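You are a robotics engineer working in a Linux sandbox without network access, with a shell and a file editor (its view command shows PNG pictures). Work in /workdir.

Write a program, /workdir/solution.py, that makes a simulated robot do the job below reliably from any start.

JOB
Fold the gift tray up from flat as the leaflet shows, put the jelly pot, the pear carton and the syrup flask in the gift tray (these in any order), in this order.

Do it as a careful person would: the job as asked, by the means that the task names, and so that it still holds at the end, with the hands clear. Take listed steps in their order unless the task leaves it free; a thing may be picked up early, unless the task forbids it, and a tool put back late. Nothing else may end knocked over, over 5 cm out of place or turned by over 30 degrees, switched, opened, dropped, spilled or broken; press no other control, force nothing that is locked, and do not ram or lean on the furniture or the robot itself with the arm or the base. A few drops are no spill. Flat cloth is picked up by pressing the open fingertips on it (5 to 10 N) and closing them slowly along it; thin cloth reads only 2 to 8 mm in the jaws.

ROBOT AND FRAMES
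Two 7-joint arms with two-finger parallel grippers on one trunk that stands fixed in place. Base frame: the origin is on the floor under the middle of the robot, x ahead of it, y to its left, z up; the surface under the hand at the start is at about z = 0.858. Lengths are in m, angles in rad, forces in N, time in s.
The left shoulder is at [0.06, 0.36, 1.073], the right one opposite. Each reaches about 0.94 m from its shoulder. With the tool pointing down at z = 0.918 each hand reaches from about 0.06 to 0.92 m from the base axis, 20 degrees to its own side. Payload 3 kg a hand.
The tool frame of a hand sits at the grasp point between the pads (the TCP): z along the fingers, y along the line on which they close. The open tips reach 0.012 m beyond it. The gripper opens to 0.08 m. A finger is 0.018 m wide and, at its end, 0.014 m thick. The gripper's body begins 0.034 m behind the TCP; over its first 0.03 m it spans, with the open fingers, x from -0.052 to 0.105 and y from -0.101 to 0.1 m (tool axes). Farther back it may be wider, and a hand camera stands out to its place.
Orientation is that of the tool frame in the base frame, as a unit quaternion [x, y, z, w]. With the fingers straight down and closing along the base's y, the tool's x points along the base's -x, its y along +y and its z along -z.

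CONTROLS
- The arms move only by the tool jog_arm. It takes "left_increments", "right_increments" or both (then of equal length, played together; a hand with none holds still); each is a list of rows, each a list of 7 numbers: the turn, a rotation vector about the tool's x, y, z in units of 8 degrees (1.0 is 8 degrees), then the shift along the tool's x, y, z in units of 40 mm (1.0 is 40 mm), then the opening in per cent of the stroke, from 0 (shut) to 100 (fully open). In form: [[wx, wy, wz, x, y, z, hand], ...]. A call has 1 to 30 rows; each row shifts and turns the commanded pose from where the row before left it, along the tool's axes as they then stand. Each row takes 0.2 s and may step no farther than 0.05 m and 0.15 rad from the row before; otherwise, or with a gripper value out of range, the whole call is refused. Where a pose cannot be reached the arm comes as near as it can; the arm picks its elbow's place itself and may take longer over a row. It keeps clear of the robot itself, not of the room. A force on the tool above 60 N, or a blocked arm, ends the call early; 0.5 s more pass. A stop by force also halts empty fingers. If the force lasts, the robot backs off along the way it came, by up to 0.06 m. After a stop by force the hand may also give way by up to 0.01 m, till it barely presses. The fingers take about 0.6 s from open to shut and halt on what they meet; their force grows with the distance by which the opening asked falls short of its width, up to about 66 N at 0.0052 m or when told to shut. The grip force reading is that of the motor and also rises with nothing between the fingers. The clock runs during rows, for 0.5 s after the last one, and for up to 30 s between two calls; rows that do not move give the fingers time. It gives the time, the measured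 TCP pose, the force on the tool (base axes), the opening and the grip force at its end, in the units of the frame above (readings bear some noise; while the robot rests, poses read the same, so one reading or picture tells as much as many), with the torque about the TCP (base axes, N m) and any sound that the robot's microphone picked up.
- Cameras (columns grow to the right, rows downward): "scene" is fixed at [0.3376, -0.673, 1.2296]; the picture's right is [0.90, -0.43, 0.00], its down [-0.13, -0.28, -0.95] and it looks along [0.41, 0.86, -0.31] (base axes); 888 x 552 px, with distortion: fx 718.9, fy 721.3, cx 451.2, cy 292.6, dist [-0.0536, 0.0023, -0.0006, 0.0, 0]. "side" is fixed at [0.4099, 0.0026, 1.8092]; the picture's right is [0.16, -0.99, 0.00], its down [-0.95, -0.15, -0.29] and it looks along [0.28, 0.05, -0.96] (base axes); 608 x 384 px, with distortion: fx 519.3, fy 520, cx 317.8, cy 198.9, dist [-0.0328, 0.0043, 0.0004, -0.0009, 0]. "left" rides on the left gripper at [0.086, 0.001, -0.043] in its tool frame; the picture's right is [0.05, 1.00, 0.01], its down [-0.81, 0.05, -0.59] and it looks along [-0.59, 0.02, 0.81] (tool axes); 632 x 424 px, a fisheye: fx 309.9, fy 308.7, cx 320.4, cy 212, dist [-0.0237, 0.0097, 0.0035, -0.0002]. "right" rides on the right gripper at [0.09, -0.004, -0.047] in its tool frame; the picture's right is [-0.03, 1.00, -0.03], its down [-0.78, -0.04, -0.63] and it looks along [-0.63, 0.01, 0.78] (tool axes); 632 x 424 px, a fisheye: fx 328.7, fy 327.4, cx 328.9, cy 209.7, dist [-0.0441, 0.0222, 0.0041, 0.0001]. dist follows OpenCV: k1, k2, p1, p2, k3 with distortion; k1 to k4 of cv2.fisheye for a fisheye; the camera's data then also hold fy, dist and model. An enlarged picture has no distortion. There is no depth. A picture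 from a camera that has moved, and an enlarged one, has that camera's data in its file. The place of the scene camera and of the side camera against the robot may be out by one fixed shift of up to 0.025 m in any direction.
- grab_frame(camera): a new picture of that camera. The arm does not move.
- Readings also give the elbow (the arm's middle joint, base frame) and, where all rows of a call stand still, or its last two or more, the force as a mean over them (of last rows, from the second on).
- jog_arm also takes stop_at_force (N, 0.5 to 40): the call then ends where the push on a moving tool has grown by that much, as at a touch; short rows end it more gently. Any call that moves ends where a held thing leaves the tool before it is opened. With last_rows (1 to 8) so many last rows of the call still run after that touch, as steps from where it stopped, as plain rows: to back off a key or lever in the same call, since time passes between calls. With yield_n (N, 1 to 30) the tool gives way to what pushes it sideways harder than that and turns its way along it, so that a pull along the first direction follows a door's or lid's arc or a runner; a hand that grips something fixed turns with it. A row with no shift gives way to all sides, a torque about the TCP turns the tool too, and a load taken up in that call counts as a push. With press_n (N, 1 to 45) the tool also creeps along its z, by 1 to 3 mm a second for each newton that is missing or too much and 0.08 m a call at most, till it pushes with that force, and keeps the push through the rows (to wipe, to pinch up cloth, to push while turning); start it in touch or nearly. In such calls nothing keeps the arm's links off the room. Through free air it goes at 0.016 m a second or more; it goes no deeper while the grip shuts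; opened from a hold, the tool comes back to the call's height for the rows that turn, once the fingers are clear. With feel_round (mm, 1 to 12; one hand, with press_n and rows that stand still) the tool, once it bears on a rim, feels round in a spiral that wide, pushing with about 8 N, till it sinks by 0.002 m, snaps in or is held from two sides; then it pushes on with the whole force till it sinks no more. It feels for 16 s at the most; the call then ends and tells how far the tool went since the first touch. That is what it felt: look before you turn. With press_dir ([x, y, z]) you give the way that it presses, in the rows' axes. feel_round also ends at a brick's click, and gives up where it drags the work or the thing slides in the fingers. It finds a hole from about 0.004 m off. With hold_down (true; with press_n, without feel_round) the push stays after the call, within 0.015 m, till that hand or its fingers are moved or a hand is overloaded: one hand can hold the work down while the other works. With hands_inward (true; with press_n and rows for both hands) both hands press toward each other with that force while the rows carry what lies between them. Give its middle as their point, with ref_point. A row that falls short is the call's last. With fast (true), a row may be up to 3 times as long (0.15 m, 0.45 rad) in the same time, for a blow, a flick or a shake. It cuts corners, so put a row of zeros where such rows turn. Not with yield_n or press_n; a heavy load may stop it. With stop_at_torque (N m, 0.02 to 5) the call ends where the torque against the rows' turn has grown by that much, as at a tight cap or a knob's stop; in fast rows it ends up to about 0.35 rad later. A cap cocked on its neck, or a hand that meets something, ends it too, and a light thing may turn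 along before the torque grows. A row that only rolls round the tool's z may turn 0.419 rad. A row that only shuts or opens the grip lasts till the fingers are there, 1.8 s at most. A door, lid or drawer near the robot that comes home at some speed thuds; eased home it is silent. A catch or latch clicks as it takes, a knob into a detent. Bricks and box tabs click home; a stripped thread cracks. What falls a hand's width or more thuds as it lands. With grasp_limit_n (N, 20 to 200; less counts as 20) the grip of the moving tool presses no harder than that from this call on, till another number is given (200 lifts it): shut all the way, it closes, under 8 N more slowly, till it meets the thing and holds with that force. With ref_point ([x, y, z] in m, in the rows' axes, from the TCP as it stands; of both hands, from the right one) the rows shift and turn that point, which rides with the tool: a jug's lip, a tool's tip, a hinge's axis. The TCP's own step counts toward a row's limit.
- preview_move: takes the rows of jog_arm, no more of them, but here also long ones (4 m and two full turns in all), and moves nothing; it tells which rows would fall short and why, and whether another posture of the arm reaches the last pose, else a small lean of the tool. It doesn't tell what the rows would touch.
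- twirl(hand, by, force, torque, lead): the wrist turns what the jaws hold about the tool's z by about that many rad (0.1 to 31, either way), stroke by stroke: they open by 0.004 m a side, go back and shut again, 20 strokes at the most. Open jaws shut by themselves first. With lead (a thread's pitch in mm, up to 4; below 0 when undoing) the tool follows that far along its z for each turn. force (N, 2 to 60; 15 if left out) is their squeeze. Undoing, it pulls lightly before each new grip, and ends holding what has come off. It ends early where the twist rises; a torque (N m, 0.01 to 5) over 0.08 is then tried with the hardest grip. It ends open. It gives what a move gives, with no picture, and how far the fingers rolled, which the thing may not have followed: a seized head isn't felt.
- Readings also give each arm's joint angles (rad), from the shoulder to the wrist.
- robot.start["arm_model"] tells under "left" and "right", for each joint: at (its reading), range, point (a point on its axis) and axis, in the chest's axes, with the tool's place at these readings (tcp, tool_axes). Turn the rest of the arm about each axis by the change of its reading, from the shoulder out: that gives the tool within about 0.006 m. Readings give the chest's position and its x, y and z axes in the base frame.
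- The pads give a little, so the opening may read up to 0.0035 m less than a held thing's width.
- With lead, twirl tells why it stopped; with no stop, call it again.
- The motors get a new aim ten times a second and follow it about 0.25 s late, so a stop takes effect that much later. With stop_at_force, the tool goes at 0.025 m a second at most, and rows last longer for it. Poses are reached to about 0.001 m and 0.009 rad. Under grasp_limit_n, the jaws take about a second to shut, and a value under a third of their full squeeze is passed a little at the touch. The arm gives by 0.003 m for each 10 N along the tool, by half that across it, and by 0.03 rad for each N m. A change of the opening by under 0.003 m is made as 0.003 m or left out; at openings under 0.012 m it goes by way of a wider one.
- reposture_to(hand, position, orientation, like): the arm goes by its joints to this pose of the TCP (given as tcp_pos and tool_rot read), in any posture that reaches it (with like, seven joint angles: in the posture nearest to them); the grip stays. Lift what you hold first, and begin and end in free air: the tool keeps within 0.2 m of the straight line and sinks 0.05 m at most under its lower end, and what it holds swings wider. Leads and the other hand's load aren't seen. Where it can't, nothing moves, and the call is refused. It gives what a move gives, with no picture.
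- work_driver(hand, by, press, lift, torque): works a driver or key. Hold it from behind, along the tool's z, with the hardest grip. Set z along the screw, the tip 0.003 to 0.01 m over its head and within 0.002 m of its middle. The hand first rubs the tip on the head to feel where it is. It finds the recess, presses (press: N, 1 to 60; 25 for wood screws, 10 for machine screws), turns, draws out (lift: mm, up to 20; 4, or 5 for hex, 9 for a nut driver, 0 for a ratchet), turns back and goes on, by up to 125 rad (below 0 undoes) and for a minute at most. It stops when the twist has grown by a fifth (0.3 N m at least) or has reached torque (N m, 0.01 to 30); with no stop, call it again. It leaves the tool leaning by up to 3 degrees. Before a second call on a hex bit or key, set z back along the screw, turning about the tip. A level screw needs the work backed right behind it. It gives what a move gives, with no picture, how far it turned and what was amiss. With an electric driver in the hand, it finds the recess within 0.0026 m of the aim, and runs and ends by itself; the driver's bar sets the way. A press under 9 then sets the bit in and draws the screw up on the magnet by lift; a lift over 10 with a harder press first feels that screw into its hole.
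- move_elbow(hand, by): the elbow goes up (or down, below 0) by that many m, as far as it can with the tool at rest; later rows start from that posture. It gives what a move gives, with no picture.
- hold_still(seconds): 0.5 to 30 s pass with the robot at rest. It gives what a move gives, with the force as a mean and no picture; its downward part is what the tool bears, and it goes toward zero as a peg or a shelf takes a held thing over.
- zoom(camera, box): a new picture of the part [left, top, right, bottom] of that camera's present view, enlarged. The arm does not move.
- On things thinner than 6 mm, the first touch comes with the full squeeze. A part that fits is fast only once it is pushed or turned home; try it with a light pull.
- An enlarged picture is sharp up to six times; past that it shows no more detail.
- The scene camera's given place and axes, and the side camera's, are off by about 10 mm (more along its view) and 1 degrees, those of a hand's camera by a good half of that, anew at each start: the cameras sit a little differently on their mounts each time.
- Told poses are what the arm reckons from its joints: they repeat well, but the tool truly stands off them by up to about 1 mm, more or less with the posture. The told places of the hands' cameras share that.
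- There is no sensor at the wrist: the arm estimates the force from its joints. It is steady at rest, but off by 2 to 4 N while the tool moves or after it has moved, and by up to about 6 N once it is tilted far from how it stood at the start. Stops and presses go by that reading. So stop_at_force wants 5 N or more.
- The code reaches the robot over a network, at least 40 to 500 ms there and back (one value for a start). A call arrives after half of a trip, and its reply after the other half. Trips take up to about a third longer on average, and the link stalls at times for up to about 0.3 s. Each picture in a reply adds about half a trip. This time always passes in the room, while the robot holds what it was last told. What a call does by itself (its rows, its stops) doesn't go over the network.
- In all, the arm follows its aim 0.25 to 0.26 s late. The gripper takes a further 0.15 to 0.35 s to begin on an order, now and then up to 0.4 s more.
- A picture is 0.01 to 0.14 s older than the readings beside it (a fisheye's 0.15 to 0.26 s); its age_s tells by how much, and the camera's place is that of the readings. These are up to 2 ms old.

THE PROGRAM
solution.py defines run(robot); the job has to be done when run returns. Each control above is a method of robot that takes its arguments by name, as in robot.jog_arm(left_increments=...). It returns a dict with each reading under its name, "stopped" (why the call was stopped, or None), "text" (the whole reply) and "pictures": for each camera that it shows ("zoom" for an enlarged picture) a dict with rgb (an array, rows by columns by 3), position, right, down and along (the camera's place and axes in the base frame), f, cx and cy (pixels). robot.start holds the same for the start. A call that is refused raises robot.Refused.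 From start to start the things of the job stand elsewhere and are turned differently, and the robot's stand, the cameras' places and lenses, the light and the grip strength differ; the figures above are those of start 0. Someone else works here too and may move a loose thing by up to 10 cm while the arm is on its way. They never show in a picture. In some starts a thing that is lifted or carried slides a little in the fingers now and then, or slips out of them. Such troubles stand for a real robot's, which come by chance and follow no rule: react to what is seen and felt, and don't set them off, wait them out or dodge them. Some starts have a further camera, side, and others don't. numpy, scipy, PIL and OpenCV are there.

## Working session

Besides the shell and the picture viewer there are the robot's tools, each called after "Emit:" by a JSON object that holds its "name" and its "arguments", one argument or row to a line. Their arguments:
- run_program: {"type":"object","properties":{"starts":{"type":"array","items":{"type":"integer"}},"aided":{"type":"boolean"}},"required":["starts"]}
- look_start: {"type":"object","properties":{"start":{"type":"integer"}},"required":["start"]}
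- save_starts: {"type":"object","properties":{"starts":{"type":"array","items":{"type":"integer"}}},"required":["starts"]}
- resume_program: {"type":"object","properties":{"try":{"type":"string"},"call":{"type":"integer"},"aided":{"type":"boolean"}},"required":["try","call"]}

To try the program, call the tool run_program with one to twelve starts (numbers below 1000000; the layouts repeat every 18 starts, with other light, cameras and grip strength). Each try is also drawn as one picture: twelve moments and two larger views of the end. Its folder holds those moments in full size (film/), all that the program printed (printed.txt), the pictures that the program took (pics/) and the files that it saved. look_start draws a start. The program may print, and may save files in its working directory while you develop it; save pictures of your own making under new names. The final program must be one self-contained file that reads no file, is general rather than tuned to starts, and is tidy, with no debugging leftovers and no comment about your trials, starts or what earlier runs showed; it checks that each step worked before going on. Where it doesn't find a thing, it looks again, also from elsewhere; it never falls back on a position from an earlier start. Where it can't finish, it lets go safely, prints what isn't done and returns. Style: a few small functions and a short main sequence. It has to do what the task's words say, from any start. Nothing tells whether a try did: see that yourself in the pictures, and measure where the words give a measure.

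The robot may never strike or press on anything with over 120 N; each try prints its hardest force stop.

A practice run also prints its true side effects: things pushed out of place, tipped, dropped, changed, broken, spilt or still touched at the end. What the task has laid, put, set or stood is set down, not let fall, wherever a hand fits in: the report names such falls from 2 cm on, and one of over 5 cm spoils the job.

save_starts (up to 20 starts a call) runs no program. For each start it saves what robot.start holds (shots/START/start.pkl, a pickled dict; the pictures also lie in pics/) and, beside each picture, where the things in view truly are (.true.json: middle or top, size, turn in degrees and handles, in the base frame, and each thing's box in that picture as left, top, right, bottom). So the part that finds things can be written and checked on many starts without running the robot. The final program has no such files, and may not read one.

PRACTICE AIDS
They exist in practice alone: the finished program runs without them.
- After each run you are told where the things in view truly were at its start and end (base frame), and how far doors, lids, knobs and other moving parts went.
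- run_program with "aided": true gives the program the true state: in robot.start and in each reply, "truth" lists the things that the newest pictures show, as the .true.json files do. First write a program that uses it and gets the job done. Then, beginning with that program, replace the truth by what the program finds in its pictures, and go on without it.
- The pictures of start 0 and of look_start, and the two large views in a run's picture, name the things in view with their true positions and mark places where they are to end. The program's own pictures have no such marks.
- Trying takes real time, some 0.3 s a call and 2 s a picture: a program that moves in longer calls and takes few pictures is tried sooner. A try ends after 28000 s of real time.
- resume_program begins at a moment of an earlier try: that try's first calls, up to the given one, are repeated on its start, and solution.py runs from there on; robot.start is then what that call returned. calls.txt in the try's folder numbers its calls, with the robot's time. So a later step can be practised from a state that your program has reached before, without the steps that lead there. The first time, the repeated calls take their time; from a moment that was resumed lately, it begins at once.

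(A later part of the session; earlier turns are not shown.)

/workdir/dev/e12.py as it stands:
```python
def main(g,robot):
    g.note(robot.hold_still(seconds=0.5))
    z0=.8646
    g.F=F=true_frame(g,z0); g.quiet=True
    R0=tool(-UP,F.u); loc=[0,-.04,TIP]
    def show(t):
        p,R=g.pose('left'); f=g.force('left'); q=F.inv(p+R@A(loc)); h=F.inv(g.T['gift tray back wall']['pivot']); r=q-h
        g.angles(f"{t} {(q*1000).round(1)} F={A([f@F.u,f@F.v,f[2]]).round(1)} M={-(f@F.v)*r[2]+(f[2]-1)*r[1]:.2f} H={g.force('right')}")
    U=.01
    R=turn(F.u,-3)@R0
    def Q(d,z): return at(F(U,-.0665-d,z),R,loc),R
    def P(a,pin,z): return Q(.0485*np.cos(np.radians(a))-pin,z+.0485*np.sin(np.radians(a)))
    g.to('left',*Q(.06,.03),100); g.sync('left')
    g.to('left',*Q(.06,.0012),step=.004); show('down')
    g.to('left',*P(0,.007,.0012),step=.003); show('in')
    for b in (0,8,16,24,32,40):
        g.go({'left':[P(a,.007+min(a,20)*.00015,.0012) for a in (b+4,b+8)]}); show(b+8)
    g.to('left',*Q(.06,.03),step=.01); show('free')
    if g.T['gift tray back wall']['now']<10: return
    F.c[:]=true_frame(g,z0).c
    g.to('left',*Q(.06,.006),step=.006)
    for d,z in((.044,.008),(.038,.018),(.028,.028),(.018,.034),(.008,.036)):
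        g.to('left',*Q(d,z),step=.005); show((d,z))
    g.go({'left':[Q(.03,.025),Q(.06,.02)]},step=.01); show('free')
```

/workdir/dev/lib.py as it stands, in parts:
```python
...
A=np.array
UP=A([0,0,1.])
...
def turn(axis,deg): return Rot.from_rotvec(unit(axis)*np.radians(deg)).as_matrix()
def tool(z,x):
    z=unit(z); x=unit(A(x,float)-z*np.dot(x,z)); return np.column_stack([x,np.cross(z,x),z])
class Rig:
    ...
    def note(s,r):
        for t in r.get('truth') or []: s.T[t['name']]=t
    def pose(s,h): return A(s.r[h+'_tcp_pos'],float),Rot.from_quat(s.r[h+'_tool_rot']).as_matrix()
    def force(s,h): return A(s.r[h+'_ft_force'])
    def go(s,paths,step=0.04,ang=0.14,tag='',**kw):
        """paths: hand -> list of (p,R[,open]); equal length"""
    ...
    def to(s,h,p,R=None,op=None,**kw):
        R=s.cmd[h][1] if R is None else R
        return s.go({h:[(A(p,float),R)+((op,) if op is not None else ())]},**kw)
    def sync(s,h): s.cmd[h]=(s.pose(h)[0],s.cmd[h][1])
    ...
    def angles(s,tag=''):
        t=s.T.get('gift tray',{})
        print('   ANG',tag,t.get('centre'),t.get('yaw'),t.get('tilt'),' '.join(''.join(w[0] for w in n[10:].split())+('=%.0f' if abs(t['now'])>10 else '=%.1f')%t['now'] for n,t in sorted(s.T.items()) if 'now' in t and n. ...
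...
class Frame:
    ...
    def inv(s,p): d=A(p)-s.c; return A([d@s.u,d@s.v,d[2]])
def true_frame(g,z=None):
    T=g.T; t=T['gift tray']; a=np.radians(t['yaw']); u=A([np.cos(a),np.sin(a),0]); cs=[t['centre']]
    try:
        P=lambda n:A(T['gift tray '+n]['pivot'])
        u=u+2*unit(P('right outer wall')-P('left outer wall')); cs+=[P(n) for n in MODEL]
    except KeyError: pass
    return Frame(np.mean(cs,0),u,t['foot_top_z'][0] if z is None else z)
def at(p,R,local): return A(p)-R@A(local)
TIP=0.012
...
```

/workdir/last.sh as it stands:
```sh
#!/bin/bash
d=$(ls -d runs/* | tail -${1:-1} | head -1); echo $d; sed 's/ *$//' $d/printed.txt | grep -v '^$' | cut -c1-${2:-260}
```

Emit:
{"name": "resume_program", "arguments": {
  "try": "019_start8",
  "call": 17,
  "aided": true
}}

```text
start 8: the program ran to its end; ended at 41 s after 11 calls; force stops 0; side effects: gift tray is still touched; picture: runs/025_start8/film.png
truly, at the start (base frame, m): gift tray middle [0.597, 0.071, 0.866], turned 116.0 degrees; jelly pot middle [0.644, -0.24, 0.912], turned -103.0 degrees; gift tray inside top [0.593, 0.069, 0.867], turned 116.0 degrees; pear carton middle [0.558, -0.201, 0.921], turned 34.0 degrees; syrup flask middle [0.484, -0.155, 0.941], turned -6.0 degrees; hazelnut cup middle [0.523, -0.353, 0.902], turned -110.0 degrees; gift tray right back ear middle [0.456, 0.157, 0.866], turned to 0.0 degrees (shut 90.0, open 0.0); gift tray right outer wall middle [0.537, 0.195, 0.866], turned to 0.0 degrees (shut 90.0, open 0.0); gift tray right wall top middle [0.525, 0.219, 0.866], turned to 0.0 degrees (shut 90.0, open 0.0); gift tray back wall middle [0.515, 0.032, 0.866], turned to 0.0 degrees (shut 90.0, open 0.0); gift tray right inner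 wall middle [0.513, 0.244, 0.866], turned to 0.0 degrees (shut 90.0, open 0.0); gift tray right board middle [0.562, -0.196, 0.871], turned 65.0 degrees; gift tray right front ear middle [0.617, 0.235, 0.866], turned to 0.0 degrees (shut 90.0, open 0.0); gift tray front wall middle [0.679, 0.11, 0.866], turned to 0.0 degrees (shut 90.0, open 0.0); gift tray left back ear middle [0.577, -0.093, 0.866], turned to 0.0 degrees (shut 90.0, open 0.0); gift tray left outer wall middle [0.657, -0.053, 0.866], turned to 0.0 degrees (shut 90.0, open 0.0)
truly, at the end (base frame, m): gift tray middle [0.55, 0.149, 0.866], turned 108.0 degrees; jelly pot middle [0.644, -0.24, 0.912], turned -103.0 degrees; gift tray inside top [0.546, 0.148, 0.867], turned 108.0 degrees; pear carton middle [0.558, -0.201, 0.921], turned 34.0 degrees; syrup flask middle [0.484, -0.155, 0.941], turned -6.0 degrees; gift tray back wall middle [0.463, 0.121, 0.866], turned to 0.9 degrees (shut 90.0, open 0.0); gift tray left outer wall middle [0.592, 0.018, 0.866], turned to 0.0 degrees (shut 90.0, open 0.0); gift tray left wall top middle [0.601, -0.008, 0.866], turned to -0.0 degrees (shut 90.0, open 0.0); gift tray left inner wall middle [0.609, -0.033, 0.866], turned to -0.0 degrees (shut 90.0, open 0.0); gift tray left front ear middle [0.678, 0.044, 0.866], turned to 0.0 degrees (shut 90.0, open 0.0); gift tray left back ear middle [0.508, -0.011, 0.866], turned to 0.1 degrees (shut 90.0, open 0.0); gift tray front wall middle [0.636, 0.177, 0.866], turned to 0.0 degrees (shut 90.0, open 0.0); gift tray right back ear middle [0.421, 0.253, 0.866], turned to 0.0 degrees (shut 90.0, open 0.0); gift tray right outer wall middle [0.507, 0.279, 0.866], turned to 0.0 degrees (shut 90.0, open 0.0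); gift tray right wall top middle [0.498, 0.305, 0.866], turned to -0.0 degrees (shut 90.0, open 0.0); gift tray right inner wall middle [0.49, 0.331, 0.866], turned to -0.0 degrees (shut 90.0, open 0.0)
truly, parts that move: gift tray right back ear turns from 90 (shut) to 0 (open) degrees: 0 at the start, 0 to 0 on the way, 0 at the end; gift tray right outer wall turns from 90 (shut) to 0 (open) degrees: 0 at the start, 0 to 0 on the way, 0 at the end; gift tray right wall top turns from 90 (shut) to 0 (open) degrees: 0 at the start, 0 to 0 on the way, -0 at the end; gift tray back wall turns from 90 (shut) to 0 (open) degrees: 0 at the start, 0 to 0.9 on the way, 0.9 at the end; gift tray right inner wall turns from 90 (shut) to 0 (open) degrees: 0 at the start, 0 to 0 on the way, -0 at the end; gift tray right front ear turns from 90 (shut) to 0 (open) degrees: 0 at the start, 0 to 0 on the way, 0 at the end; gift tray front wall turns from 90 (shut) to 0 (open) degrees: 0 at the start, 0 to 0 on the way, 0 at the end; gift tray left back ear turns from 90 (shut) to 0 (open) degrees: 0 at the start, 0 to 0.1 on the way, 0.1 at the end
                                                                                                                                                                                                                                                                                                                                                                                                                                                                                                                                                                                                                                                                                                                                                                                                                                                                                                                                                                                                                                                                                                                                                                                                                                                                                       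                                                                                                                                                                                                                                                                                                                                                                                                                                                                                                                                                                                                                                                                                                                                                                                                                                                                                                                                                                                                                                                                                                                                                                                                                                                                                                           .
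```

```bash
cd /workdir && ./last.sh
```

```text
runs/025_start8
   ANG down [   9.3 -127.4    1.2] F=[-1.2  0.3  2.6] M=-0.10 H=[-7.4 -4.  30.1] [0.547, 0.148, 0.866] 109.0 0
   ANG in [  10.3 -111.7    1.9] F=[  0.1 -10.1   3. ] M=-0.09 H=[-1.7 -1.9 30.1] [0.549, 0.149, 0.866] 108.0 0
   ANG 8 [   9.5 -107.2    7.9] F=[-1.3 -1.   0.5] M=0.03 H=[-1.5 -1.3 30.1] [0.55, 0.149, 0.866] 108.0 0 bw=0.9
   ANG 16 [   9.1 -104.8   14.8] F=[-0.4 -0.3 -0.4] M=0.06 H=[-1.7 -1.2 30.6] [0.55, 0.149, 0.866] 108.0 0 bw=0.9
   ANG 24 [   9.2 -102.    21.3] F=[-0.9 -0.1  0.1] M=0.04 H=[-1.7 -1.3 30.5] [0.55, 0.149, 0.866] 108.0 0 bw=0.9
   ANG 32 [  9.5 -98.6  27. ] F=[ 0.1  0.  -0.8] M=0.06 H=[-1.4 -0.9 30.2] [0.55, 0.149, 0.866] 108.0 0 bw=0.9
   ANG 40 [  9.7 -94.1  32.7] F=[-0.  -0.2 -0.5] M=0.05 H=[-1.5 -1.  30.7] [0.55, 0.149, 0.866] 108.0 0 bw=0.9
   ANG 48 [  8.9 -90.   38.3] F=[-1.1  0.2  0.4] M=0.01 H=[-1.3 -1.  30.6] [0.55, 0.149, 0.866] 108.0 0 bw=0.9
   ANG free [   9.8 -127.3   30.5] F=[0.6 1.3 1.8] M=-0.09 H=[-1.1 -0.9 30.3] [0.55, 0.149, 0.866] 108.0 0 bw=0.9
                                                                                                                                                                                                                                                                    
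```

```bash
cd /workdir && cat > dev/e13.py <<'E'
def main(g,robot):
    g.note(robot.hold_still(seconds=0.5))
    z0=.8646
    g.F=F=true_frame(g,z0); g.quiet=True
    R0=tool(-UP,F.u); loc=[0,-.04,TIP]
    def st():
        p,R=g.pose('left'); f=g.force('left'); return f"{(F.inv(p+R@A(loc))*1000).round(1)[1:]} F={A([f@F.v,f[2]]).round(1)} a={g.T['gift tray back wall']['now']} |"
    U=.01
    for pin,z,tilt,feed in ((.004,-.001,3,.002),(.004,0,3,.002),(.007,-.001,3,.002),(.007,0,3,.002),(.010,-.001,3,.002),(.003,-.001,3,.005),(.007,-.001,6,.002),(.007,-.002,3,.002),(.007,-.001,2,.002),(.007,.0006,3,.002)):
        e=F.inv(g.T['gift tray back wall']['pivot'])[1]
        R=turn(F.u,-tilt)@R0
        def P(a,pin,z): return at(F(U,e-(.0485*np.cos(np.radians(a))-pin),z+.0485*np.sin(np.radians(a))),R,loc),R
        g.to('left',*P(0,-.006,.02),100); g.sync('left')
        g.to('left',*P(0,-.006,.0012),step=.004); o=st()
        g.go({'left':[P(0,0,.001),P(0,pin,z)]},step=.003); o+=st()
        g.go({'left':[P(a,pin+feed*a/10,.001) for a in (2,6,10)]}); o+=st()
        print(pin,z,tilt,feed,o)
        g.to('left',*P(10,-.01,.001))
E
cat dev/lib.py dev/e13.py > solution.py
```

```text
(no output)
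```

Emit:
{"name": "resume_program", "arguments": {
  "try": "019_start8",
  "call": 17,
  "aided": true
}}

```text
start 8: the program ran to its end; ended at 96 s after 51 calls; force stops 0; side effects: gift tray is still touched; picture: runs/026_start8/film.png
truly, at the start (base frame, m): gift tray middle [0.597, 0.071, 0.866], turned 116.0 degrees; jelly pot middle [0.644, -0.24, 0.912], turned -103.0 degrees; gift tray inside top [0.593, 0.069, 0.867], turned 116.0 degrees; pear carton middle [0.558, -0.201, 0.921], turned 34.0 degrees; syrup flask middle [0.484, -0.155, 0.941], turned -6.0 degrees; hazelnut cup middle [0.523, -0.353, 0.902], turned -110.0 degrees; gift tray right back ear middle [0.456, 0.157, 0.866], turned to 0.0 degrees (shut 90.0, open 0.0); gift tray right outer wall middle [0.537, 0.195, 0.866], turned to 0.0 degrees (shut 90.0, open 0.0); gift tray right wall top middle [0.525, 0.219, 0.866], turned to 0.0 degrees (shut 90.0, open 0.0); gift tray back wall middle [0.515, 0.032, 0.866], turned to 0.0 degrees (shut 90.0, open 0.0); gift tray right inner wall middle [0.513, 0.244, 0.866], turned to 0.0 degrees (shut 90.0, open 0.0); gift tray right board middle [0.562, -0.196, 0.871], turned 65.0 degrees; gift tray right front ear middle [0.617, 0.235, 0.866], turned to 0.0 degrees (shut 90.0, open 0.0); gift tray front wall middle [0.679, 0.11, 0.866], turned to 0.0 degrees (shut 90.0, open 0.0); gift tray left back ear middle [0.577, -0.093, 0.866], turned to 0.0 degrees (shut 90.0, open 0.0); gift tray left outer wall middle [0.657, -0.053, 0.866], turned to 0.0 degrees (shut 90.0, open 0.0)
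truly, at the end (base frame, m): gift tray middle [0.567, 0.148, 0.866], turned 101.0 degrees; jelly pot middle [0.644, -0.24, 0.912], turned -103.0 degrees; gift tray inside top [0.563, 0.147, 0.867], turned 101.0 degrees; pear carton middle [0.558, -0.201, 0.921], turned 34.0 degrees; syrup flask middle [0.484, -0.155, 0.941], turned -6.0 degrees; gift tray back wall middle [0.478, 0.13, 0.866], turned to 0.3 degrees (shut 90.0, open 0.0); gift tray left outer wall middle [0.594, 0.013, 0.866], turned to 0.0 degrees (shut 90.0, open 0.0); gift tray left wall top middle [0.6, -0.014, 0.866], turned to -0.0 degrees (shut 90.0, open 0.0); gift tray left back ear middle [0.507, -0.006, 0.866], turned to 0.1 degrees (shut 90.0, open 0.0); gift tray left inner wall middle [0.605, -0.04, 0.866], turned to -0.0 degrees (shut 90.0, open 0.0); gift tray left front ear middle [0.682, 0.029, 0.866], turned to 0.0 degrees (shut 90.0, open 0.0); gift tray front wall middle [0.656, 0.166, 0.866], turned to 0.0 degrees (shut 90.0, open 0.0); gift tray right back ear middle [0.453, 0.267, 0.866], turned to 0.0 degrees (shut 90.0, open 0.0); gift tray right outer wall middle [0.54, 0.283, 0.866], turned to 0.0 degrees (shut 90.0, open 0.0); gift tray right wall top middle [0.535, 0.31, 0.866], turned to -0.0 degrees (shut 90.0, open 0.0); gift tray right inner wall middle [0.53, 0.336, 0.866], turned to -0.0 degrees (shut 90.0, open 0.0)
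truly, parts that move: gift tray right back ear turns from 90 (shut) to 0 (open) degrees: 0 at the start, 0 to 0 on the way, 0 at the end; gift tray right outer wall turns from 90 (shut) to 0 (open) degrees: 0 at the start, 0 to 0.1 on the way, 0 at the end; gift tray right wall top turns from 90 (shut) to 0 (open) degrees: 0 at the start, 0 to 0 on the way, -0 at the end; gift tray back wall turns from 90 (shut) to 0 (open) degrees: 0 at the start, 0 to 8.1 on the way, 0.3 at the end; gift tray right inner wall turns from 90 (shut) to 0 (open) degrees: 0 at the start, 0 to 0 on the way, -0 at the end; gift tray right front ear turns from 90 (shut) to 0 (open) degrees: 0 at the start, 0 to 0 on the way, 0 at the end; gift tray front wall turns from 90 (shut) to 0 (open) degrees: 0 at the start, 0 to 0 on the way, 0 at the end; gift tray left back ear turns from 90 (shut) to 0 (open) degrees: 0 at the start, 0 to 0.1 on the way, 0.1 at the end
                                                                                                                                                                                                                                                                                                                                                                                                                                                                                                                                                                                                                                                                                                                                                                                                                                                                                                                                                                                                                                                                                                                                                                                                                                                                                                                                                                                                                                                                                                  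                                                                                                                                                                                                                                                                                                                                                                                                                                                                                                                                                                                                                                                                                                                                                                                                                                                                                                                                                                                                                                                                                                .
```

```bash
cd /workdir && ./last.sh
```

```text
runs/026_start8
0.004 -0.001 3 0.002 [-120.9    0.9] F=[-0.1  3. ] a=0.1 |[-114.1    0.7] F=[-10.2   7.3] a=-0.0 |[-111.3    6.5] F=[-8.8 -2.7] a=6.6 |
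0.004 0 3 0.002 [-118.2    2.1] F=[-0.8  1.7] a=0.4 |[-111.6    0.7] F=[-9.5  4.6] a=-0.0 |[-109.4    7.9] F=[-8.8 -2.3] a=8.1 |
0.007 -0.001 3 0.002 [-117.2    1.2] F=[1.7 3.1] a=0.1 |[-109.7    0.6] F=[-15.7  10.2] a=-0.0 |[-106.2    6.7] F=[-13.5  -2.3] a=7.5 |
0.007 0 3 0.002 [-113.8    0.9] F=[0.3 4.2] a=0.2 |[-107.     0.5] F=[-17.4   8.5] a=-0.0 |[-104.3    6. ] F=[-15.9  -1.1] a=6.6 |
0.01 -0.001 3 0.002 [-111.4    0.7] F=[0.4 3.2] a=0.1 |[-103.2    1. ] F=[-22.6   9.4] a=-0.0 |[-99.1   7.3] F=[-16.8  -0.7] a=7.8 |
0.003 -0.001 3 0.005 [-107.3    1.2] F=[-0.4  2.8] a=0.2 |[-101.     0.8] F=[-10.2   7.2] a=0.0 |[-98.9   6. ] F=[-16.5  -0.5] a=6.3 |
0.007 -0.001 6 0.002 [-106.4    2.3] F=[-0.3  3.2] a=0.2 |[-99.9   1.4] F=[-19.4  10.1] a=-0.0 |[-96.7   8.1] F=[-16.5  -0.9] a=7.8 |
0.007 -0.002 3 0.002 [-104.7    0.9] F=[0.6 3. ] a=0.1 |[-98.1   0.8] F=[-16.2  12.2] a=-0.0 |[-95.6   6.3] F=[-17.7  -1.4] a=6.5 |
0.007 -0.001 2 0.002 [-103.8    1.4] F=[0.4 2.5] a=0.2 |[-97.2   0.9] F=[-16.6   8.3] a=-0.0 |[-94.4   7.8] F=[-16.2  -2. ] a=7.8 |
0.007 0.0006 3 0.002 [-102.5    1.4] F=[-0.4  2.7] a=0.2 |[-95.7   1.6] F=[-18.2   4.7] a=-0.0 |[-93.4   7.7] F=[-16.9  -1.7] a=7.6 |
                                                                                                                                                                                                                                                                    
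```

```bash
cd /workdir && python3 - <<'E'
s=open('dev/e12.py').read()
s=s.replace("g.to('left',*P(0,.007,.0012),step=.003); show('in')","g.go({'left':[P(0,0,.001),P(0,.007,-.001)]},step=.003); show('in')")
open('dev/e12.py','w').write(s)
E
cat dev/lib.py dev/e12.py > solution.py
```

```text
(no output)
```

Emit:
{"name": "resume_program", "arguments": {
  "try": "019_start8",
  "call": 17,
  "aided": true
}}

```text
start 8: the program ran to its end; ended at 41 s after 11 calls; force stops 0; side effects: gift tray is still touched; picture: runs/027_start8/film.png
truly, at the start (base frame, m): gift tray middle [0.597, 0.071, 0.866], turned 116.0 degrees; jelly pot middle [0.644, -0.24, 0.912], turned -103.0 degrees; gift tray inside top [0.593, 0.069, 0.867], turned 116.0 degrees; pear carton middle [0.558, -0.201, 0.921], turned 34.0 degrees; syrup flask middle [0.484, -0.155, 0.941], turned -6.0 degrees; hazelnut cup middle [0.523, -0.353, 0.902], turned -110.0 degrees; gift tray right back ear middle [0.456, 0.157, 0.866], turned to 0.0 degrees (shut 90.0, open 0.0); gift tray right outer wall middle [0.537, 0.195, 0.866], turned to 0.0 degrees (shut 90.0, open 0.0); gift tray right wall top middle [0.525, 0.219, 0.866], turned to 0.0 degrees (shut 90.0, open 0.0); gift tray back wall middle [0.515, 0.032, 0.866], turned to 0.0 degrees (shut 90.0, open 0.0); gift tray right inner wall middle [0.513, 0.244, 0.866], turned to 0.0 degrees (shut 90.0, open 0.0); gift tray right board middle [0.562, -0.196, 0.871], turned 65.0 degrees; gift tray right front ear middle [0.617, 0.235, 0.866], turned to 0.0 degrees (shut 90.0, open 0.0); gift tray front wall middle [0.679, 0.11, 0.866], turned to 0.0 degrees (shut 90.0, open 0.0); gift tray left back ear middle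 [0.577, -0.093, 0.866], turned to 0.0 degrees (shut 90.0, open 0.0); gift tray left outer wall middle [0.657, -0.053, 0.866], turned to 0.0 degrees (shut 90.0, open 0.0)
truly, at the end (base frame, m): gift tray middle [0.551, 0.149, 0.866], turned 108.0 degrees; jelly pot middle [0.644, -0.24, 0.912], turned -103.0 degrees; gift tray inside top [0.548, 0.148, 0.867], turned 108.0 degrees; pear carton middle [0.558, -0.201, 0.921], turned 34.0 degrees; syrup flask middle [0.484, -0.155, 0.941], turned -6.0 degrees; gift tray back wall middle [0.465, 0.122, 0.866], turned to 0.0 degrees (shut 90.0, open 0.0); gift tray left outer wall middle [0.593, 0.018, 0.866], turned to 0.0 degrees (shut 90.0, open 0.0); gift tray left wall top middle [0.601, -0.008, 0.866], turned to -0.0 degrees (shut 90.0, open 0.0); gift tray left inner wall middle [0.609, -0.034, 0.866], turned to -0.0 degrees (shut 90.0, open 0.0); gift tray left front ear middle [0.679, 0.043, 0.866], turned to 0.0 degrees (shut 90.0, open 0.0); gift tray left back ear middle [0.508, -0.01, 0.866], turned to 0.1 degrees (shut 90.0, open 0.0); gift tray front wall middle [0.638, 0.177, 0.866], turned to 0.0 degrees (shut 90.0, open 0.0); gift tray right back ear middle [0.424, 0.255, 0.866], turned to 0.0 degrees (shut 90.0, open 0.0); gift tray right outer wall middle [0.51, 0.28, 0.866], turned to 0.0 degrees (shut 90.0, open 0.0); gift tray right wall top middle [0.502, 0.306, 0.866], turned to 0.0 degrees (shut 90.0, open 0.0); gift tray right inner wall middle [0.494, 0.332, 0.866], turned to -0.0 degrees (shut 90.0, open 0.0)
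truly, parts that move: gift tray right back ear turns from 90 (shut) to 0 (open) degrees: 0 at the start, 0 to 0 on the way, 0 at the end; gift tray right outer wall turns from 90 (shut) to 0 (open) degrees: 0 at the start, 0 to 0 on the way, 0 at the end; gift tray right wall top turns from 90 (shut) to 0 (open) degrees: 0 at the start, 0 to 0 on the way, 0 at the end; gift tray back wall turns from 90 (shut) to 0 (open) degrees: 0 at the start, 0 to 11.9 on the way, 0 at the end; gift tray right inner wall turns from 90 (shut) to 0 (open) degrees: 0 at the start, 0 to 0 on the way, -0 at the end; gift tray right front ear turns from 90 (shut) to 0 (open) degrees: 0 at the start, 0 to 0 on the way, 0 at the end; gift tray front wall turns from 90 (shut) to 0 (open) degrees: 0 at the start, 0 to 0 on the way, 0 at the end; gift tray left back ear turns from 90 (shut) to 0 (open) degrees: 0 at the start, 0 to 0.1 on the way, 0.1 at the end
                                                                                                                                                                                                                                                                                                                                                                                                                                                                                                                                                                                                                                                                                                                                                                                                                                                                                                                                                                                                                                                                                                                                                                                                                                                                                                                                                                                                                                                                                                      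                                                                                                                                                                                                                                                                                                                                                                                                                                                                                                                                                                                                                                                                                                                                                                                                                                                                                                                                                                                                                                                                                            .
```

```bash
cd /workdir && ./last.sh
```

```text
runs/027_start8
   ANG down [   9.3 -127.4    1.2] F=[-1.2  0.3  2.6] M=-0.10 H=[-7.4 -4.  30.1] [0.547, 0.148, 0.866] 109.0 0
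   ANG in [   9.6 -112.6    1.4] F=[  1.2 -12.6   8.2] M=-0.34 H=[-2.6 -2.4 29.8] [0.548, 0.148, 0.866] 108.0 0
   ANG 8 [  10.6 -110.8    5.8] F=[  1.  -10.2  -1.4] M=0.16 H=[-1.8 -1.7 29.2] [0.55, 0.149, 0.866] 108.0 0 bw=5.7
   ANG 16 [  11.  -108.9   11.3] F=[  1.5 -10.3  -3.7] M=0.32 H=[-0.5 -0.7 29.1] [0.551, 0.149, 0.866] 108.0 0 bw=12
   ANG 24 [   9.1 -100.8   21.5] F=[-0.7 -0.7  0.4] M=0.04 H=[ 0.2  0.4 29.4] [0.552, 0.149, 0.866] 107.0 0
   ANG 32 [  9.1 -98.6  26.8] F=[ 0.2  0.1 -0.8] M=0.06 H=[ 0.7  0.3 28.9] [0.552, 0.149, 0.866] 107.0 0
   ANG 40 [  9.7 -94.   32.4] F=[ 0.1 -0.3 -0.3] M=0.05 H=[ 0.5  0.3 29.1] [0.552, 0.149, 0.866] 107.0 0
   ANG 48 [  9.  -89.4  37.2] F=[-1.2  0.   0.8] M=0.00 H=[ 0.4  0.1 29.6] [0.552, 0.149, 0.866] 108.0 0
   ANG free [  10.  -127.2   30.5] F=[0.7 1.5 1.2] M=-0.06 H=[ 1.3  0.7 28.5] [0.551, 0.149, 0.866] 108.0 0
                                                                                                                                                                                                                                                                    
```

```bash
cd /workdir && python3 - <<'E'
s=open('dev/e12.py').read()
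s=s.replace("P(0,.007,-.001)","P(0,.008,-.001)").replace(".007+min(a,20)*.00015",".008+min(a,20)*.0004")
open('dev/e12.py','w').write(s)
E
cat dev/lib.py dev/e12.py > solution.py
```

```text
(no output)
```

Emit:
{"name": "resume_program", "arguments": {
  "try": "019_start8",
  "call": 17,
  "aided": true
}}

```text
start 8: the program ran to its end; ended at 41 s after 11 calls; force stops 0; side effects: gift tray is still touched; picture: runs/028_start8/film.png
truly, at the start (base frame, m): gift tray middle [0.597, 0.071, 0.866], turned 116.0 degrees; jelly pot middle [0.644, -0.24, 0.912], turned -103.0 degrees; gift tray inside top [0.593, 0.069, 0.867], turned 116.0 degrees; pear carton middle [0.558, -0.201, 0.921], turned 34.0 degrees; syrup flask middle [0.484, -0.155, 0.941], turned -6.0 degrees; hazelnut cup middle [0.523, -0.353, 0.902], turned -110.0 degrees; gift tray right back ear middle [0.456, 0.157, 0.866], turned to 0.0 degrees (shut 90.0, open 0.0); gift tray right outer wall middle [0.537, 0.195, 0.866], turned to 0.0 degrees (shut 90.0, open 0.0); gift tray right wall top middle [0.525, 0.219, 0.866], turned to 0.0 degrees (shut 90.0, open 0.0); gift tray back wall middle [0.515, 0.032, 0.866], turned to 0.0 degrees (shut 90.0, open 0.0); gift tray right inner wall middle [0.513, 0.244, 0.866], turned to 0.0 degrees (shut 90.0, open 0.0); gift tray right board middle [0.562, -0.196, 0.871], turned 65.0 degrees; gift tray right front ear middle [0.617, 0.235, 0.866], turned to 0.0 degrees (shut 90.0, open 0.0); gift tray front wall middle [0.679, 0.11, 0.866], turned to 0.0 degrees (shut 90.0, open 0.0); gift tray left back ear middle [0.577, -0.093, 0.866], turned to 0.0 degrees (shut 90.0, open 0.0); gift tray left outer wall middle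 [0.657, -0.053, 0.866], turned to 0.0 degrees (shut 90.0, open 0.0)
truly, at the end (base frame, m): gift tray middle [0.556, 0.148, 0.866], turned 106.0 degrees; jelly pot middle [0.644, -0.24, 0.912], turned -103.0 degrees; gift tray inside top [0.552, 0.147, 0.867], turned 106.0 degrees; pear carton middle [0.558, -0.201, 0.921], turned 34.0 degrees; syrup flask middle [0.484, -0.155, 0.941], turned -6.0 degrees; gift tray back wall middle [0.469, 0.123, 0.866], turned to 0.0 degrees (shut 90.0, open 0.0); gift tray left outer wall middle [0.594, 0.016, 0.866], turned to 0.0 degrees (shut 90.0, open 0.0); gift tray left wall top middle [0.602, -0.01, 0.866], turned to -0.0 degrees (shut 90.0, open 0.0); gift tray left inner wall middle [0.609, -0.036, 0.866], turned to -0.0 degrees (shut 90.0, open 0.0); gift tray left back ear middle [0.509, -0.01, 0.866], turned to 0.1 degrees (shut 90.0, open 0.0); gift tray left front ear middle [0.68, 0.039, 0.866], turned to 0.0 degrees (shut 90.0, open 0.0); gift tray front wall middle [0.643, 0.173, 0.866], turned to 0.0 degrees (shut 90.0, open 0.0); gift tray right back ear middle [0.432, 0.258, 0.866], turned to 0.0 degrees (shut 90.0, open 0.0); gift tray right outer wall middle [0.518, 0.281, 0.866], turned to 0.0 degrees (shut 90.0, open 0.0); gift tray right wall top middle [0.511, 0.307, 0.866], turned to -0.0 degrees (shut 90.0, open 0.0); gift tray right inner wall middle [0.503, 0.333, 0.866], turned to -0.0 degrees (shut 90.0, open 0.0)
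truly, parts that move: gift tray right back ear turns from 90 (shut) to 0 (open) degrees: 0 at the start, 0 to 0 on the way, 0 at the end; gift tray right outer wall turns from 90 (shut) to 0 (open) degrees: 0 at the start, 0 to 0 on the way, 0 at the end; gift tray right wall top turns from 90 (shut) to 0 (open) degrees: 0 at the start, 0 to 0 on the way, -0 at the end; gift tray back wall turns from 90 (shut) to 0 (open) degrees: 0 at the start, 0 to 6.2 on the way, 0 at the end; gift tray right inner wall turns from 90 (shut) to 0 (open) degrees: 0 at the start, 0 to 0 on the way, -0 at the end; gift tray right front ear turns from 90 (shut) to 0 (open) degrees: 0 at the start, 0 to 0 on the way, 0 at the end; gift tray front wall turns from 90 (shut) to 0 (open) degrees: 0 at the start, 0 to 0 on the way, 0 at the end; gift tray left back ear turns from 90 (shut) to 0 (open) degrees: 0 at the start, 0 to 0.1 on the way, 0.1 at the end
                                                                                                                                                                                                                                                                                                                                                                                                                                                                                                                                                                                                                                                                                                                                                                                                                                                                                                                                                                                                                                                                                                                                                                                                                                                                                                                                                                                                                                                                                                      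                                                                                                                                                                                                                                                                                                                                                                                                                                                                                                                                                                                                                                                                                                                                                                                                                                                                                                                                                                                                                                                                                            .
```

```bash
cd /workdir && ./last.sh
```

```text
runs/028_start8
   ANG down [   9.5 -126.1    1.9] F=[-1.2  0.1  2.6] M=-0.10 H=[-7.7 -3.9 30. ] [0.547, 0.148, 0.866] 109.0 0
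   ANG in [  11.  -111.6    1.1] F=[  2.4 -13.4   7.1] M=-0.29 H=[-2.2 -0.5 29.1] [0.549, 0.149, 0.866] 108.0 0
   ANG 8 [  11.7 -107.9    6. ] F=[  2.8 -11.6  -2. ] M=0.19 H=[ 2.5 -0.8 28.1] [0.553, 0.149, 0.866] 107.0 0 bw=6.2
   ANG 16 [  9.  -99.   15.3] F=[-0.   0.1  0.9] M=0.00 H=[ 3.4 -1.3 28. ] [0.556, 0.148, 0.866] 106.0 0
   ANG 24 [  9.3 -95.8  21.9] F=[-0.7 -0.   0.5] M=0.02 H=[ 3.5 -1.1 27.7] [0.556, 0.148, 0.866] 106.0 0
   ANG 32 [  8.7 -92.1  27.7] F=[ 0.2 -0.2 -0.9] M=0.07 H=[ 3.5 -1.1 27.8] [0.556, 0.148, 0.866] 106.0 0
   ANG 40 [  9.9 -88.9  32.8] F=[-0.1 -0.3 -0.3] M=0.05 H=[ 3.4 -1.5 28.1] [0.556, 0.148, 0.866] 106.0 0
   ANG 48 [  8.9 -84.   37.8] F=[-1.  -0.1  0.5] M=0.02 H=[ 3.4 -1.3 28. ] [0.556, 0.148, 0.866] 106.0 0
   ANG free [  10.  -127.8   30.1] F=[1.5 2.3 1.9] M=-0.13 H=[ 3.8 -1.  27.7] [0.556, 0.148, 0.866] 106.0 0
                                                                                                                                                                                                                                                                    
```

```bash
cd /workdir && python3 - <<'E'
s=open('dev/e12.py').read()
s=s.replace("    R0=tool","""    g.to('left',F(.2,-.075,.1))
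    g.to('right',g.cmd['right'][0]+UP*.04); g.sync('right')
    RR=g.cmd['right'][1]
    g.to('right',at(F(-.02,0,.02),RR,[-.009,0,TIP])); g.sync('right')
    g.to('right',at(F(-.02,0,.003-.021),RR,[-.009,0,TIP]),step=.004); g.angles('held')
    R0=tool""").replace("U=.01","U=.07").replace("min(a,20)*.0004","min(a,20)*.00025")
open('dev/e12.py','w').write(s)
E
cat dev/lib.py dev/e12.py > solution.py
```

```text
(no output)
```

Emit:
{"name": "resume_program", "arguments": {
  "try": "019_start8",
  "call": 17,
  "aided": true
}}

```text
start 8: the program ran to its end; ended at 47 s after 15 calls; force stops 0; side effects: gift tray is still touched; picture: runs/029_start8/film.png
truly, at the start (base frame, m): gift tray middle [0.597, 0.071, 0.866], turned 116.0 degrees; jelly pot middle [0.644, -0.24, 0.912], turned -103.0 degrees; gift tray inside top [0.593, 0.069, 0.867], turned 116.0 degrees; pear carton middle [0.558, -0.201, 0.921], turned 34.0 degrees; syrup flask middle [0.484, -0.155, 0.941], turned -6.0 degrees; hazelnut cup middle [0.523, -0.353, 0.902], turned -110.0 degrees; gift tray right back ear middle [0.456, 0.157, 0.866], turned to 0.0 degrees (shut 90.0, open 0.0); gift tray right outer wall middle [0.537, 0.195, 0.866], turned to 0.0 degrees (shut 90.0, open 0.0); gift tray right wall top middle [0.525, 0.219, 0.866], turned to 0.0 degrees (shut 90.0, open 0.0); gift tray back wall middle [0.515, 0.032, 0.866], turned to 0.0 degrees (shut 90.0, open 0.0); gift tray right inner wall middle [0.513, 0.244, 0.866], turned to 0.0 degrees (shut 90.0, open 0.0); gift tray right board middle [0.562, -0.196, 0.871], turned 65.0 degrees; gift tray right front ear middle [0.617, 0.235, 0.866], turned to 0.0 degrees (shut 90.0, open 0.0);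 gift tray front wall middle [0.679, 0.11, 0.866], turned to 0.0 degrees (shut 90.0, open 0.0); gift tray left back ear middle [0.577, -0.093, 0.866], turned to 0.0 degrees (shut 90.0, open 0.0); gift tray left outer wall middle [0.657, -0.053, 0.866], turned to 0.0 degrees (shut 90.0, open 0.0)
truly, at the end (base frame, m): gift tray middle [0.55, 0.149, 0.866], turned 108.0 degrees; jelly pot middle [0.644, -0.24, 0.912], turned -103.0 degrees; gift tray inside top [0.546, 0.147, 0.867], turned 108.0 degrees; pear carton middle [0.558, -0.201, 0.921], turned 34.0 degrees; syrup flask middle [0.484, -0.155, 0.941], turned -6.0 degrees; gift tray back wall middle [0.464, 0.121, 0.866], turned to 1.2 degrees (shut 90.0, open 0.0); gift tray right back ear middle [0.422, 0.254, 0.866], turned to 0.0 degrees (shut 90.0, open 0.0); gift tray front wall middle [0.636, 0.176, 0.866], turned to 0.0 degrees (shut 90.0, open 0.0); gift tray left outer wall middle [0.592, 0.018, 0.866], turned to 0.1 degrees (shut 90.0, open 0.0); gift tray right outer wall middle [0.508, 0.28, 0.866], turned to 0.0 degrees (shut 90.0, open 0.0); gift tray right wall top middle [0.499, 0.306, 0.866], turned to -0.0 degrees (shut 90.0, open 0.0); gift tray left wall top middle [0.6, -0.008, 0.866], turned to -0.0 degrees (shut 90.0, open 0.0); gift tray left front ear middle [0.678, 0.043, 0.866], turned to 0.0 degrees (shut 90.0, open 0.0); gift tray left back ear middle [0.508, -0.011, 0.866], turned to 0.1 degrees (shut 90.0, open 0.0); gift tray right inner wall middle [0.491, 0.331, 0.866], turned to -0.0 degrees (shut 90.0, open 0.0); gift tray left inner wall middle [0.609, -0.034, 0.866], turned to -0.0 degrees (shut 90.0, open 0.0)
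truly, parts that move: gift tray right back ear turns from 90 (shut) to 0 (open) degrees: 0 at the start, 0 to 0 on the way, 0 at the end; gift tray right outer wall turns from 90 (shut) to 0 (open) degrees: 0 at the start, 0 to 0 on the way, 0 at the end; gift tray right wall top turns from 90 (shut) to 0 (open) degrees: 0 at the start, 0 to 0 on the way, -0 at the end; gift tray back wall turns from 90 (shut) to 0 (open) degrees: 0 at the start, 0 to 1.2 on the way, 1.2 at the end; gift tray right inner wall turns from 90 (shut) to 0 (open) degrees: 0 at the start, 0 to 0 on the way, -0 at the end; gift tray right front ear turns from 90 (shut) to 0 (open) degrees: 0 at the start, 0 to 0 on the way, 0 at the end; gift tray front wall turns from 90 (shut) to 0 (open) degrees: 0 at the start, 0 to 0 on the way, 0 at the end; gift tray left back ear turns from 90 (shut) to 0 (open) degrees: 0 at the start, 0 to 0.1 on the way, 0.1 at the end
                                                                                                                                                                                                                                                                                                                                                                                                                                                                                                                                                                                                                                                                                                                                                                                                                                                                                                                                                                                                                                                                                                                                                                                                                                                                                                                                                                                                                                                                                                    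                                                                                                                                                                                                                                                                                                                                                                                                                                                                                                                                                                                                                                                                                                                                                                                                                                                                                                                                                                                                                                                                                              .
```

```bash
cd /workdir && ./last.sh
```

```text
runs/029_start8
   ANG held [0.547, 0.148, 0.866] 109.0 0
   ANG down [  69.7 -126.9    1.5] F=[0.  0.5 2.1] M=-0.07 H=[ 0.8 -0.5 38.4] [0.547, 0.148, 0.866] 109.0 0
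   ANG in [  69.6 -112.3    1.4] F=[  1.2 -17.    7.3] M=-0.30 H=[ 0.5 -0.8 37.4] [0.548, 0.148, 0.866] 108.0 0
   ANG 8 [  70.4 -104.     8.4] F=[-1.4  0.6  0.5] M=0.02 H=[ 0.7 -1.3 38.2] [0.55, 0.149, 0.866] 108.0 0 bw=1.2
   ANG 16 [  69.7 -100.8   14.6] F=[-0.4  0.5 -1. ] M=0.07 H=[ 0.6 -1.3 37.5] [0.55, 0.149, 0.866] 108.0 0 bw=1.2
   ANG 24 [ 70.2 -97.   21.1] F=[0.1 2.2 0.1] M=-0.01 H=[ 0.6 -1.3 37.6] [0.55, 0.149, 0.866] 108.0 0 bw=1.2
   ANG 32 [ 70.  -94.6  27.3] F=[-0.4  2.4  0.4] M=-0.04 H=[ 0.5 -1.4 37.5] [0.55, 0.149, 0.866] 108.0 0 bw=1.2
   ANG 40 [ 69.7 -90.6  33. ] F=[-0.2  1.1  1.3] M=-0.04 H=[ 0.6 -1.4 37.8] [0.55, 0.149, 0.866] 108.0 0 bw=1.2
   ANG 48 [ 70.  -85.8  37.7] F=[0.4 0.3 1.3] M=-0.02 H=[ 0.6 -1.2 37.7] [0.55, 0.149, 0.866] 108.0 0 bw=1.2
   ANG free [  70.1 -126.4   30.5] F=[0.  1.5 1.3] M=-0.06 H=[ 0.5 -1.3 37.7] [0.55, 0.149, 0.866] 108.0 0 bw=1.2
                                                                                                                                                                                                                                                                    
```

```bash
cd /workdir && python3 - <<'E'
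s=open('dev/e12.py').read()
a=s.index("    g.to('left',*Q(.06,.03),100)"); b=s.index("    if g.T['gift tray back wall']['now']<10")
s=s[:a]+"""    for pin,feed in ((.006,.003),(.006,.005),(.008,.003),(.005,.004)):
        F.c[:]=true_frame(g,z0).c
        g.to('left',*Q(.056,.03),100); g.sync('left')
        g.to('left',*Q(.056,.0012),step=.004); show('down')
        g.go({'left':[P(0,-.001,.0008),P(0,.001,-.002),P(0,.001,-.002),P(0,pin,-.002),P(0,pin,0)]},step=.003); show('in')
        for b in (0,8,16,24,32,40):
            g.go({'left':[P(a,pin+min(a,20)*feed/20,.0012) for a in (b+4,b+8)]}); show(b+8)
            if g.T['gift tray back wall']['now']<b*.5+2: break
        g.to('left',*Q(.06,.03),step=.01); show('free')
        if g.T['gift tray back wall']['now']>10: break
"""+s[b:]
open('dev/e12.py','w').write(s)
E
cat dev/lib.py dev/e12.py > solution.py
```

```text
(no output)
```

Emit:
{"name": "resume_program", "arguments": {
  "try": "019_start8",
  "call": 17,
  "aided": true
}}

```text
start 8: the program ran to its end; ended at 71 s after 29 calls; force stops 0; side effects: gift tray is still touched; picture: runs/030_start8/film.png
truly, at the start (base frame, m): gift tray middle [0.597, 0.071, 0.866], turned 116.0 degrees; jelly pot middle [0.644, -0.24, 0.912], turned -103.0 degrees; gift tray inside top [0.593, 0.069, 0.867], turned 116.0 degrees; pear carton middle [0.558, -0.201, 0.921], turned 34.0 degrees; syrup flask middle [0.484, -0.155, 0.941], turned -6.0 degrees; hazelnut cup middle [0.523, -0.353, 0.902], turned -110.0 degrees; gift tray right back ear middle [0.456, 0.157, 0.866], turned to 0.0 degrees (shut 90.0, open 0.0); gift tray right outer wall middle [0.537, 0.195, 0.866], turned to 0.0 degrees (shut 90.0, open 0.0); gift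 tray right wall top middle [0.525, 0.219, 0.866], turned to 0.0 degrees (shut 90.0, open 0.0); gift tray back wall middle [0.515, 0.032, 0.866], turned to 0.0 degrees (shut 90.0, open 0.0); gift tray right inner wall middle [0.513, 0.244, 0.866], turned to 0.0 degrees (shut 90.0, open 0.0); gift tray right board middle [0.562, -0.196, 0.871], turned 65.0 degrees; gift tray right front ear middle [0.617, 0.235, 0.866], turned to 0.0 degrees (shut 90.0, open 0.0); gift tray front wall middle [0.679, 0.11, 0.866], turned to 0.0 degrees (shut 90.0, open 0.0); gift tray left back ear middle [0.577, -0.093, 0.866], turned to 0.0 degrees (shut 90.0, open 0.0); gift tray left outer wall middle [0.657, -0.053, 0.866], turned to 0.0 degrees (shut 90.0, open 0.0)
truly, at the end (base frame, m): gift tray middle [0.556, 0.15, 0.866], turned 106.0 degrees; jelly pot middle [0.644, -0.24, 0.912], turned -103.0 degrees; gift tray inside top [0.552, 0.149, 0.867], turned 106.0 degrees; pear carton middle [0.558, -0.201, 0.921], turned 34.0 degrees; syrup flask middle [0.484, -0.155, 0.941], turned -6.0 degrees; gift tray back wall middle [0.469, 0.125, 0.866], turned to -0.0 degrees (shut 90.0, open 0.0); gift tray right back ear middle [0.431, 0.259, 0.866], turned to 0.0 degrees (shut 90.0, open 0.0); gift tray front wall middle [0.643, 0.176, 0.866], turned to 0.0 degrees (shut 90.0, open 0.0); gift tray left outer wall middle [0.594, 0.018, 0.866], turned to 0.1 degrees (shut 90.0, open 0.0); gift tray right outer wall middle [0.517, 0.282, 0.866], turned to 0.1 degrees (shut 90.0, open 0.0); gift tray right wall top middle [0.51, 0.309, 0.866], turned to -0.0 degrees (shut 90.0, open 0.0); gift tray left wall top middle [0.601, -0.008, 0.866], turned to -0.0 degrees (shut 90.0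, open 0.0); gift tray left back ear middle [0.509, -0.008, 0.866], turned to 0.0 degrees (shut 90.0, open 0.0); gift tray left front ear middle [0.68, 0.041, 0.866], turned to 0.0 degrees (shut 90.0, open 0.0); gift tray right inner wall middle [0.502, 0.335, 0.866], turned to -0.0 degrees (shut 90.0, open 0.0); gift tray left inner wall middle [0.609, -0.034, 0.866], turned to -0.0 degrees (shut 90.0, open 0.0)
truly, parts that move: gift tray right back ear turns from 90 (shut) to 0 (open) degrees: 0 at the start, 0 to 0 on the way, 0 at the end; gift tray right outer wall turns from 90 (shut) to 0 (open) degrees: 0 at the start, 0 to 0.1 on the way, 0.1 at the end; gift tray right wall top turns from 90 (shut) to 0 (open) degrees: 0 at the start, 0 to 0 on the way, -0 at the end; gift tray back wall turns from 90 (shut) to 0 (open) degrees: 0 at the start, 0 to 6.7 on the way, -0 at the end; gift tray right inner wall turns from 90 (shut) to 0 (open) degrees: 0 at the start, 0 to 0 on the way, -0 at the end; gift tray right front ear turns from 90 (shut) to 0 (open) degrees: 0 at the start, 0 to 0 on the way, 0 at the end; gift tray front wall turns from 90 (shut) to 0 (open) degrees: 0 at the start, 0 to 0 on the way, 0 at the end; gift tray left back ear turns from 90 (shut) to 0 (open) degrees: 0 at the start, 0 to 0.1 on the way, 0 at the end
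                                                                                                                                                                                                                                                                                                                                                                                                                                                                                                                                                                                                                                                                                                                                                                                                                                                                                                                                                                                                                                                                                                                                                                                                                                                                                                                                                                                                                                                                                                                                                                                                                                                                                                                                                                                                                                                                                                                                                                                                                                                                                                                                                                                                                                                                                                                                                                                                                                                                                                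                                                                                                  .
```

```bash
cd /workdir && ./last.sh; tail -1 runs/030*/calls.txt
```

```text
runs/030_start8
   ANG held [0.547, 0.148, 0.866] 109.0 0
   ANG down [  70.3 -122.1    1.3] F=[0.2 0.5 2.1] M=-0.06 H=[ 1.   0.4 37.9] [0.547, 0.148, 0.866] 109.0 0
   ANG in [  69.8 -113.2    0.8] F=[  0.6 -15.2   2.6] M=-0.08 H=[ 0.7  0.7 38.7] [0.547, 0.148, 0.866] 109.0 0
   ANG 8 [  70.3 -110.5    6.9] F=[  0.6 -11.7  -2.5] M=0.23 H=[ 1.1  1.1 38.1] [0.549, 0.149, 0.866] 108.0 0 bw=6.5
   ANG 16 [  70.  -104.    15.5] F=[ 1.1 -0.4  0. ] M=0.05 H=[ 0.5 -0.9 39.9] [0.549, 0.149, 0.866] 108.0 0
   ANG free [  70.3 -125.6   30.5] F=[1.9 1.7 0.6] M=-0.02 H=[ 0.6 -0.6 39.8] [0.549, 0.149, 0.866] 108.0 0
   ANG down [  70.1 -122.4    0.9] F=[1.3 0.5 2.4] M=-0.08 H=[ 0.2 -0.4 40.4] [0.549, 0.149, 0.866] 108.0 0
   ANG in [  69.7 -113.     0.5] F=[ -0.3 -13.6   6.6] M=-0.27 H=[ 0.8 -0.5 39.7] [0.549, 0.149, 0.866] 108.0 0
   ANG 8 [  70.3 -110.4    5.8] F=[ -1.2 -11.8  -0.4] M=0.12 H=[ 0.6 -0.9 39. ] [0.551, 0.149, 0.866] 107.0 0 bw=5.3
   ANG 16 [  70.4 -102.9   14.3] F=[ 0.1 -0.1  0.8] M=0.01 H=[ 0.7 -1.  38.8] [0.552, 0.149, 0.866] 107.0 0
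   ANG free [  70.  -126.4   29.7] F=[0.4 0.6 1.4] M=-0.04 H=[ 1.  -1.  38.5] [0.552, 0.149, 0.866] 107.0 0
   ANG down [  70.4 -122.     1.1] F=[ 0.1 -0.2  1.7] M=-0.04 H=[ 0.5 -0.3 39.5] [0.552, 0.149, 0.866] 107.0 0
   ANG in [  69.8 -112.2    0.5] F=[ -0.2 -15.9   5.7] M=-0.23 H=[ 0.4 -0.1 38.3] [0.552, 0.149, 0.866] 107.0 0
   ANG 8 [  70.5 -109.3    6. ] F=[ -1.  -12.1  -1.6] M=0.17 H=[ 0.4 -0.6 37.6] [0.553, 0.15, 0.866] 107.0 0 bw=5.9
   ANG 16 [  69.8 -102.1   14.8] F=[1.2 0.3 0.9] M=0.00 H=[ 0.  -1.  38.5] [0.554, 0.15, 0.866] 106.0 0
   ANG free [  70.2 -126.2   30.3] F=[1.4 1.7 1.2] M=-0.06 H=[-0.4 -0.9 38.1] [0.554, 0.15, 0.866] 106.0 0
   ANG down [  70.4 -123.1    1.5] F=[ 0.3 -0.3  3.1] M=-0.12 H=[-0.2 -1.4 38. ] [0.554, 0.15, 0.866] 106.0 0
   ANG in [  70.1 -111.8    0.8] F=[ 0.3 -5.9  4.8] M=-0.18 H=[-0.3 -1.4 38. ] [0.554, 0.15, 0.866] 106.0 0
   ANG 8 [  70.1 -111.1    6.3] F=[-3.1 -9.1 -2. ] M=0.18 H=[-0.3 -1.3 38. ] [0.554, 0.15, 0.866] 106.0 0 bw=6.7
   ANG 16 [  70.1 -105.2   14.9] F=[ 0.6 -0.8  1.2] M=0.00 H=[ 0.5 -0.2 37.9] [0.556, 0.15, 0.866] 106.0 0
   ANG free [  70.7 -126.6   30.5] F=[0.4 0.7 0.3] M=0.02 H=[ 0.9 -0.7 36.7] [0.556, 0.15, 0.866] 106.0 0
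                                                                                                                                                                                                                                                                    
46 70.8 s jog_arm
```

```bash
cd /workdir && cat > dev/e14.py <<'E'
def main(g,robot):
    g.note(robot.hold_still(seconds=0.5))
    z0=.8646
    g.F=F=true_frame(g,z0); g.quiet=True
    g.to('left',F(.15,-.075,.1))
    g.to('right',g.cmd['right'][0]+UP*.04); g.sync('right')
    RR=turn(F.u,-5)@g.cmd['right'][1]; hl=[-.009,-.054,TIP]
    g.to('right',at(F(0,.097,.02),RR,hl),RR); g.sync('right')
    g.to('right',at(F(0,.097,.003-.019),RR,hl),step=.004); g.angles('held')
    R0=tool(-UP,F.u); loc=[0,-.04,TIP]
    def show(t):
        p,R=g.pose('left'); f=g.force('left'); q=F.inv(p+R@A(loc)); r=q-A([0,.0665,.0015])
        g.angles(f"{t} {(q*1000).round(1)} F={A([f@F.u,f@F.v,f[2]]).round(1)} M={-(f@F.v)*r[2]+(f[2]-1)*r[1]:.2f} H={g.force('right')}")
    U=.005; L=.1815
    R=turn(F.u,-3)@R0
    def Q(d,z): return at(F(U,.0665-d,z),R,loc),R
    def P(a,pin,z): return Q(L*np.cos(np.radians(a))-pin,z+L*np.sin(np.radians(a)))
    pin=.005
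    g.to('left',*Q(L+.008,.03),100); g.sync('left')
    g.to('left',*Q(L+.008,.0012),step=.004); show('down')
    g.go({'left':[P(0,-.001,.0008),P(0,.001,-.001),P(0,pin,-.001),P(0,pin,0)]},step=.003); show('in')
    for b in (0,8,16,24,32):
        g.go({'left':[P(a,pin+min(a,20)*.003/20,.0012) for a in (b+4,b+8)]},step=.006); show(b+8)
    g.go({'left':[P(a,pin,.0012) for a in (35,30,25,20)]},step=.008); show('back')
    g.to('left',*P(20,-.02,0),step=.01); show('free')
    g.to('right',g.cmd['right'][0]+UP*.06,step=.006); show('released')
E
cat dev/lib.py dev/e14.py > solution.py
```

```text
(no output)
```

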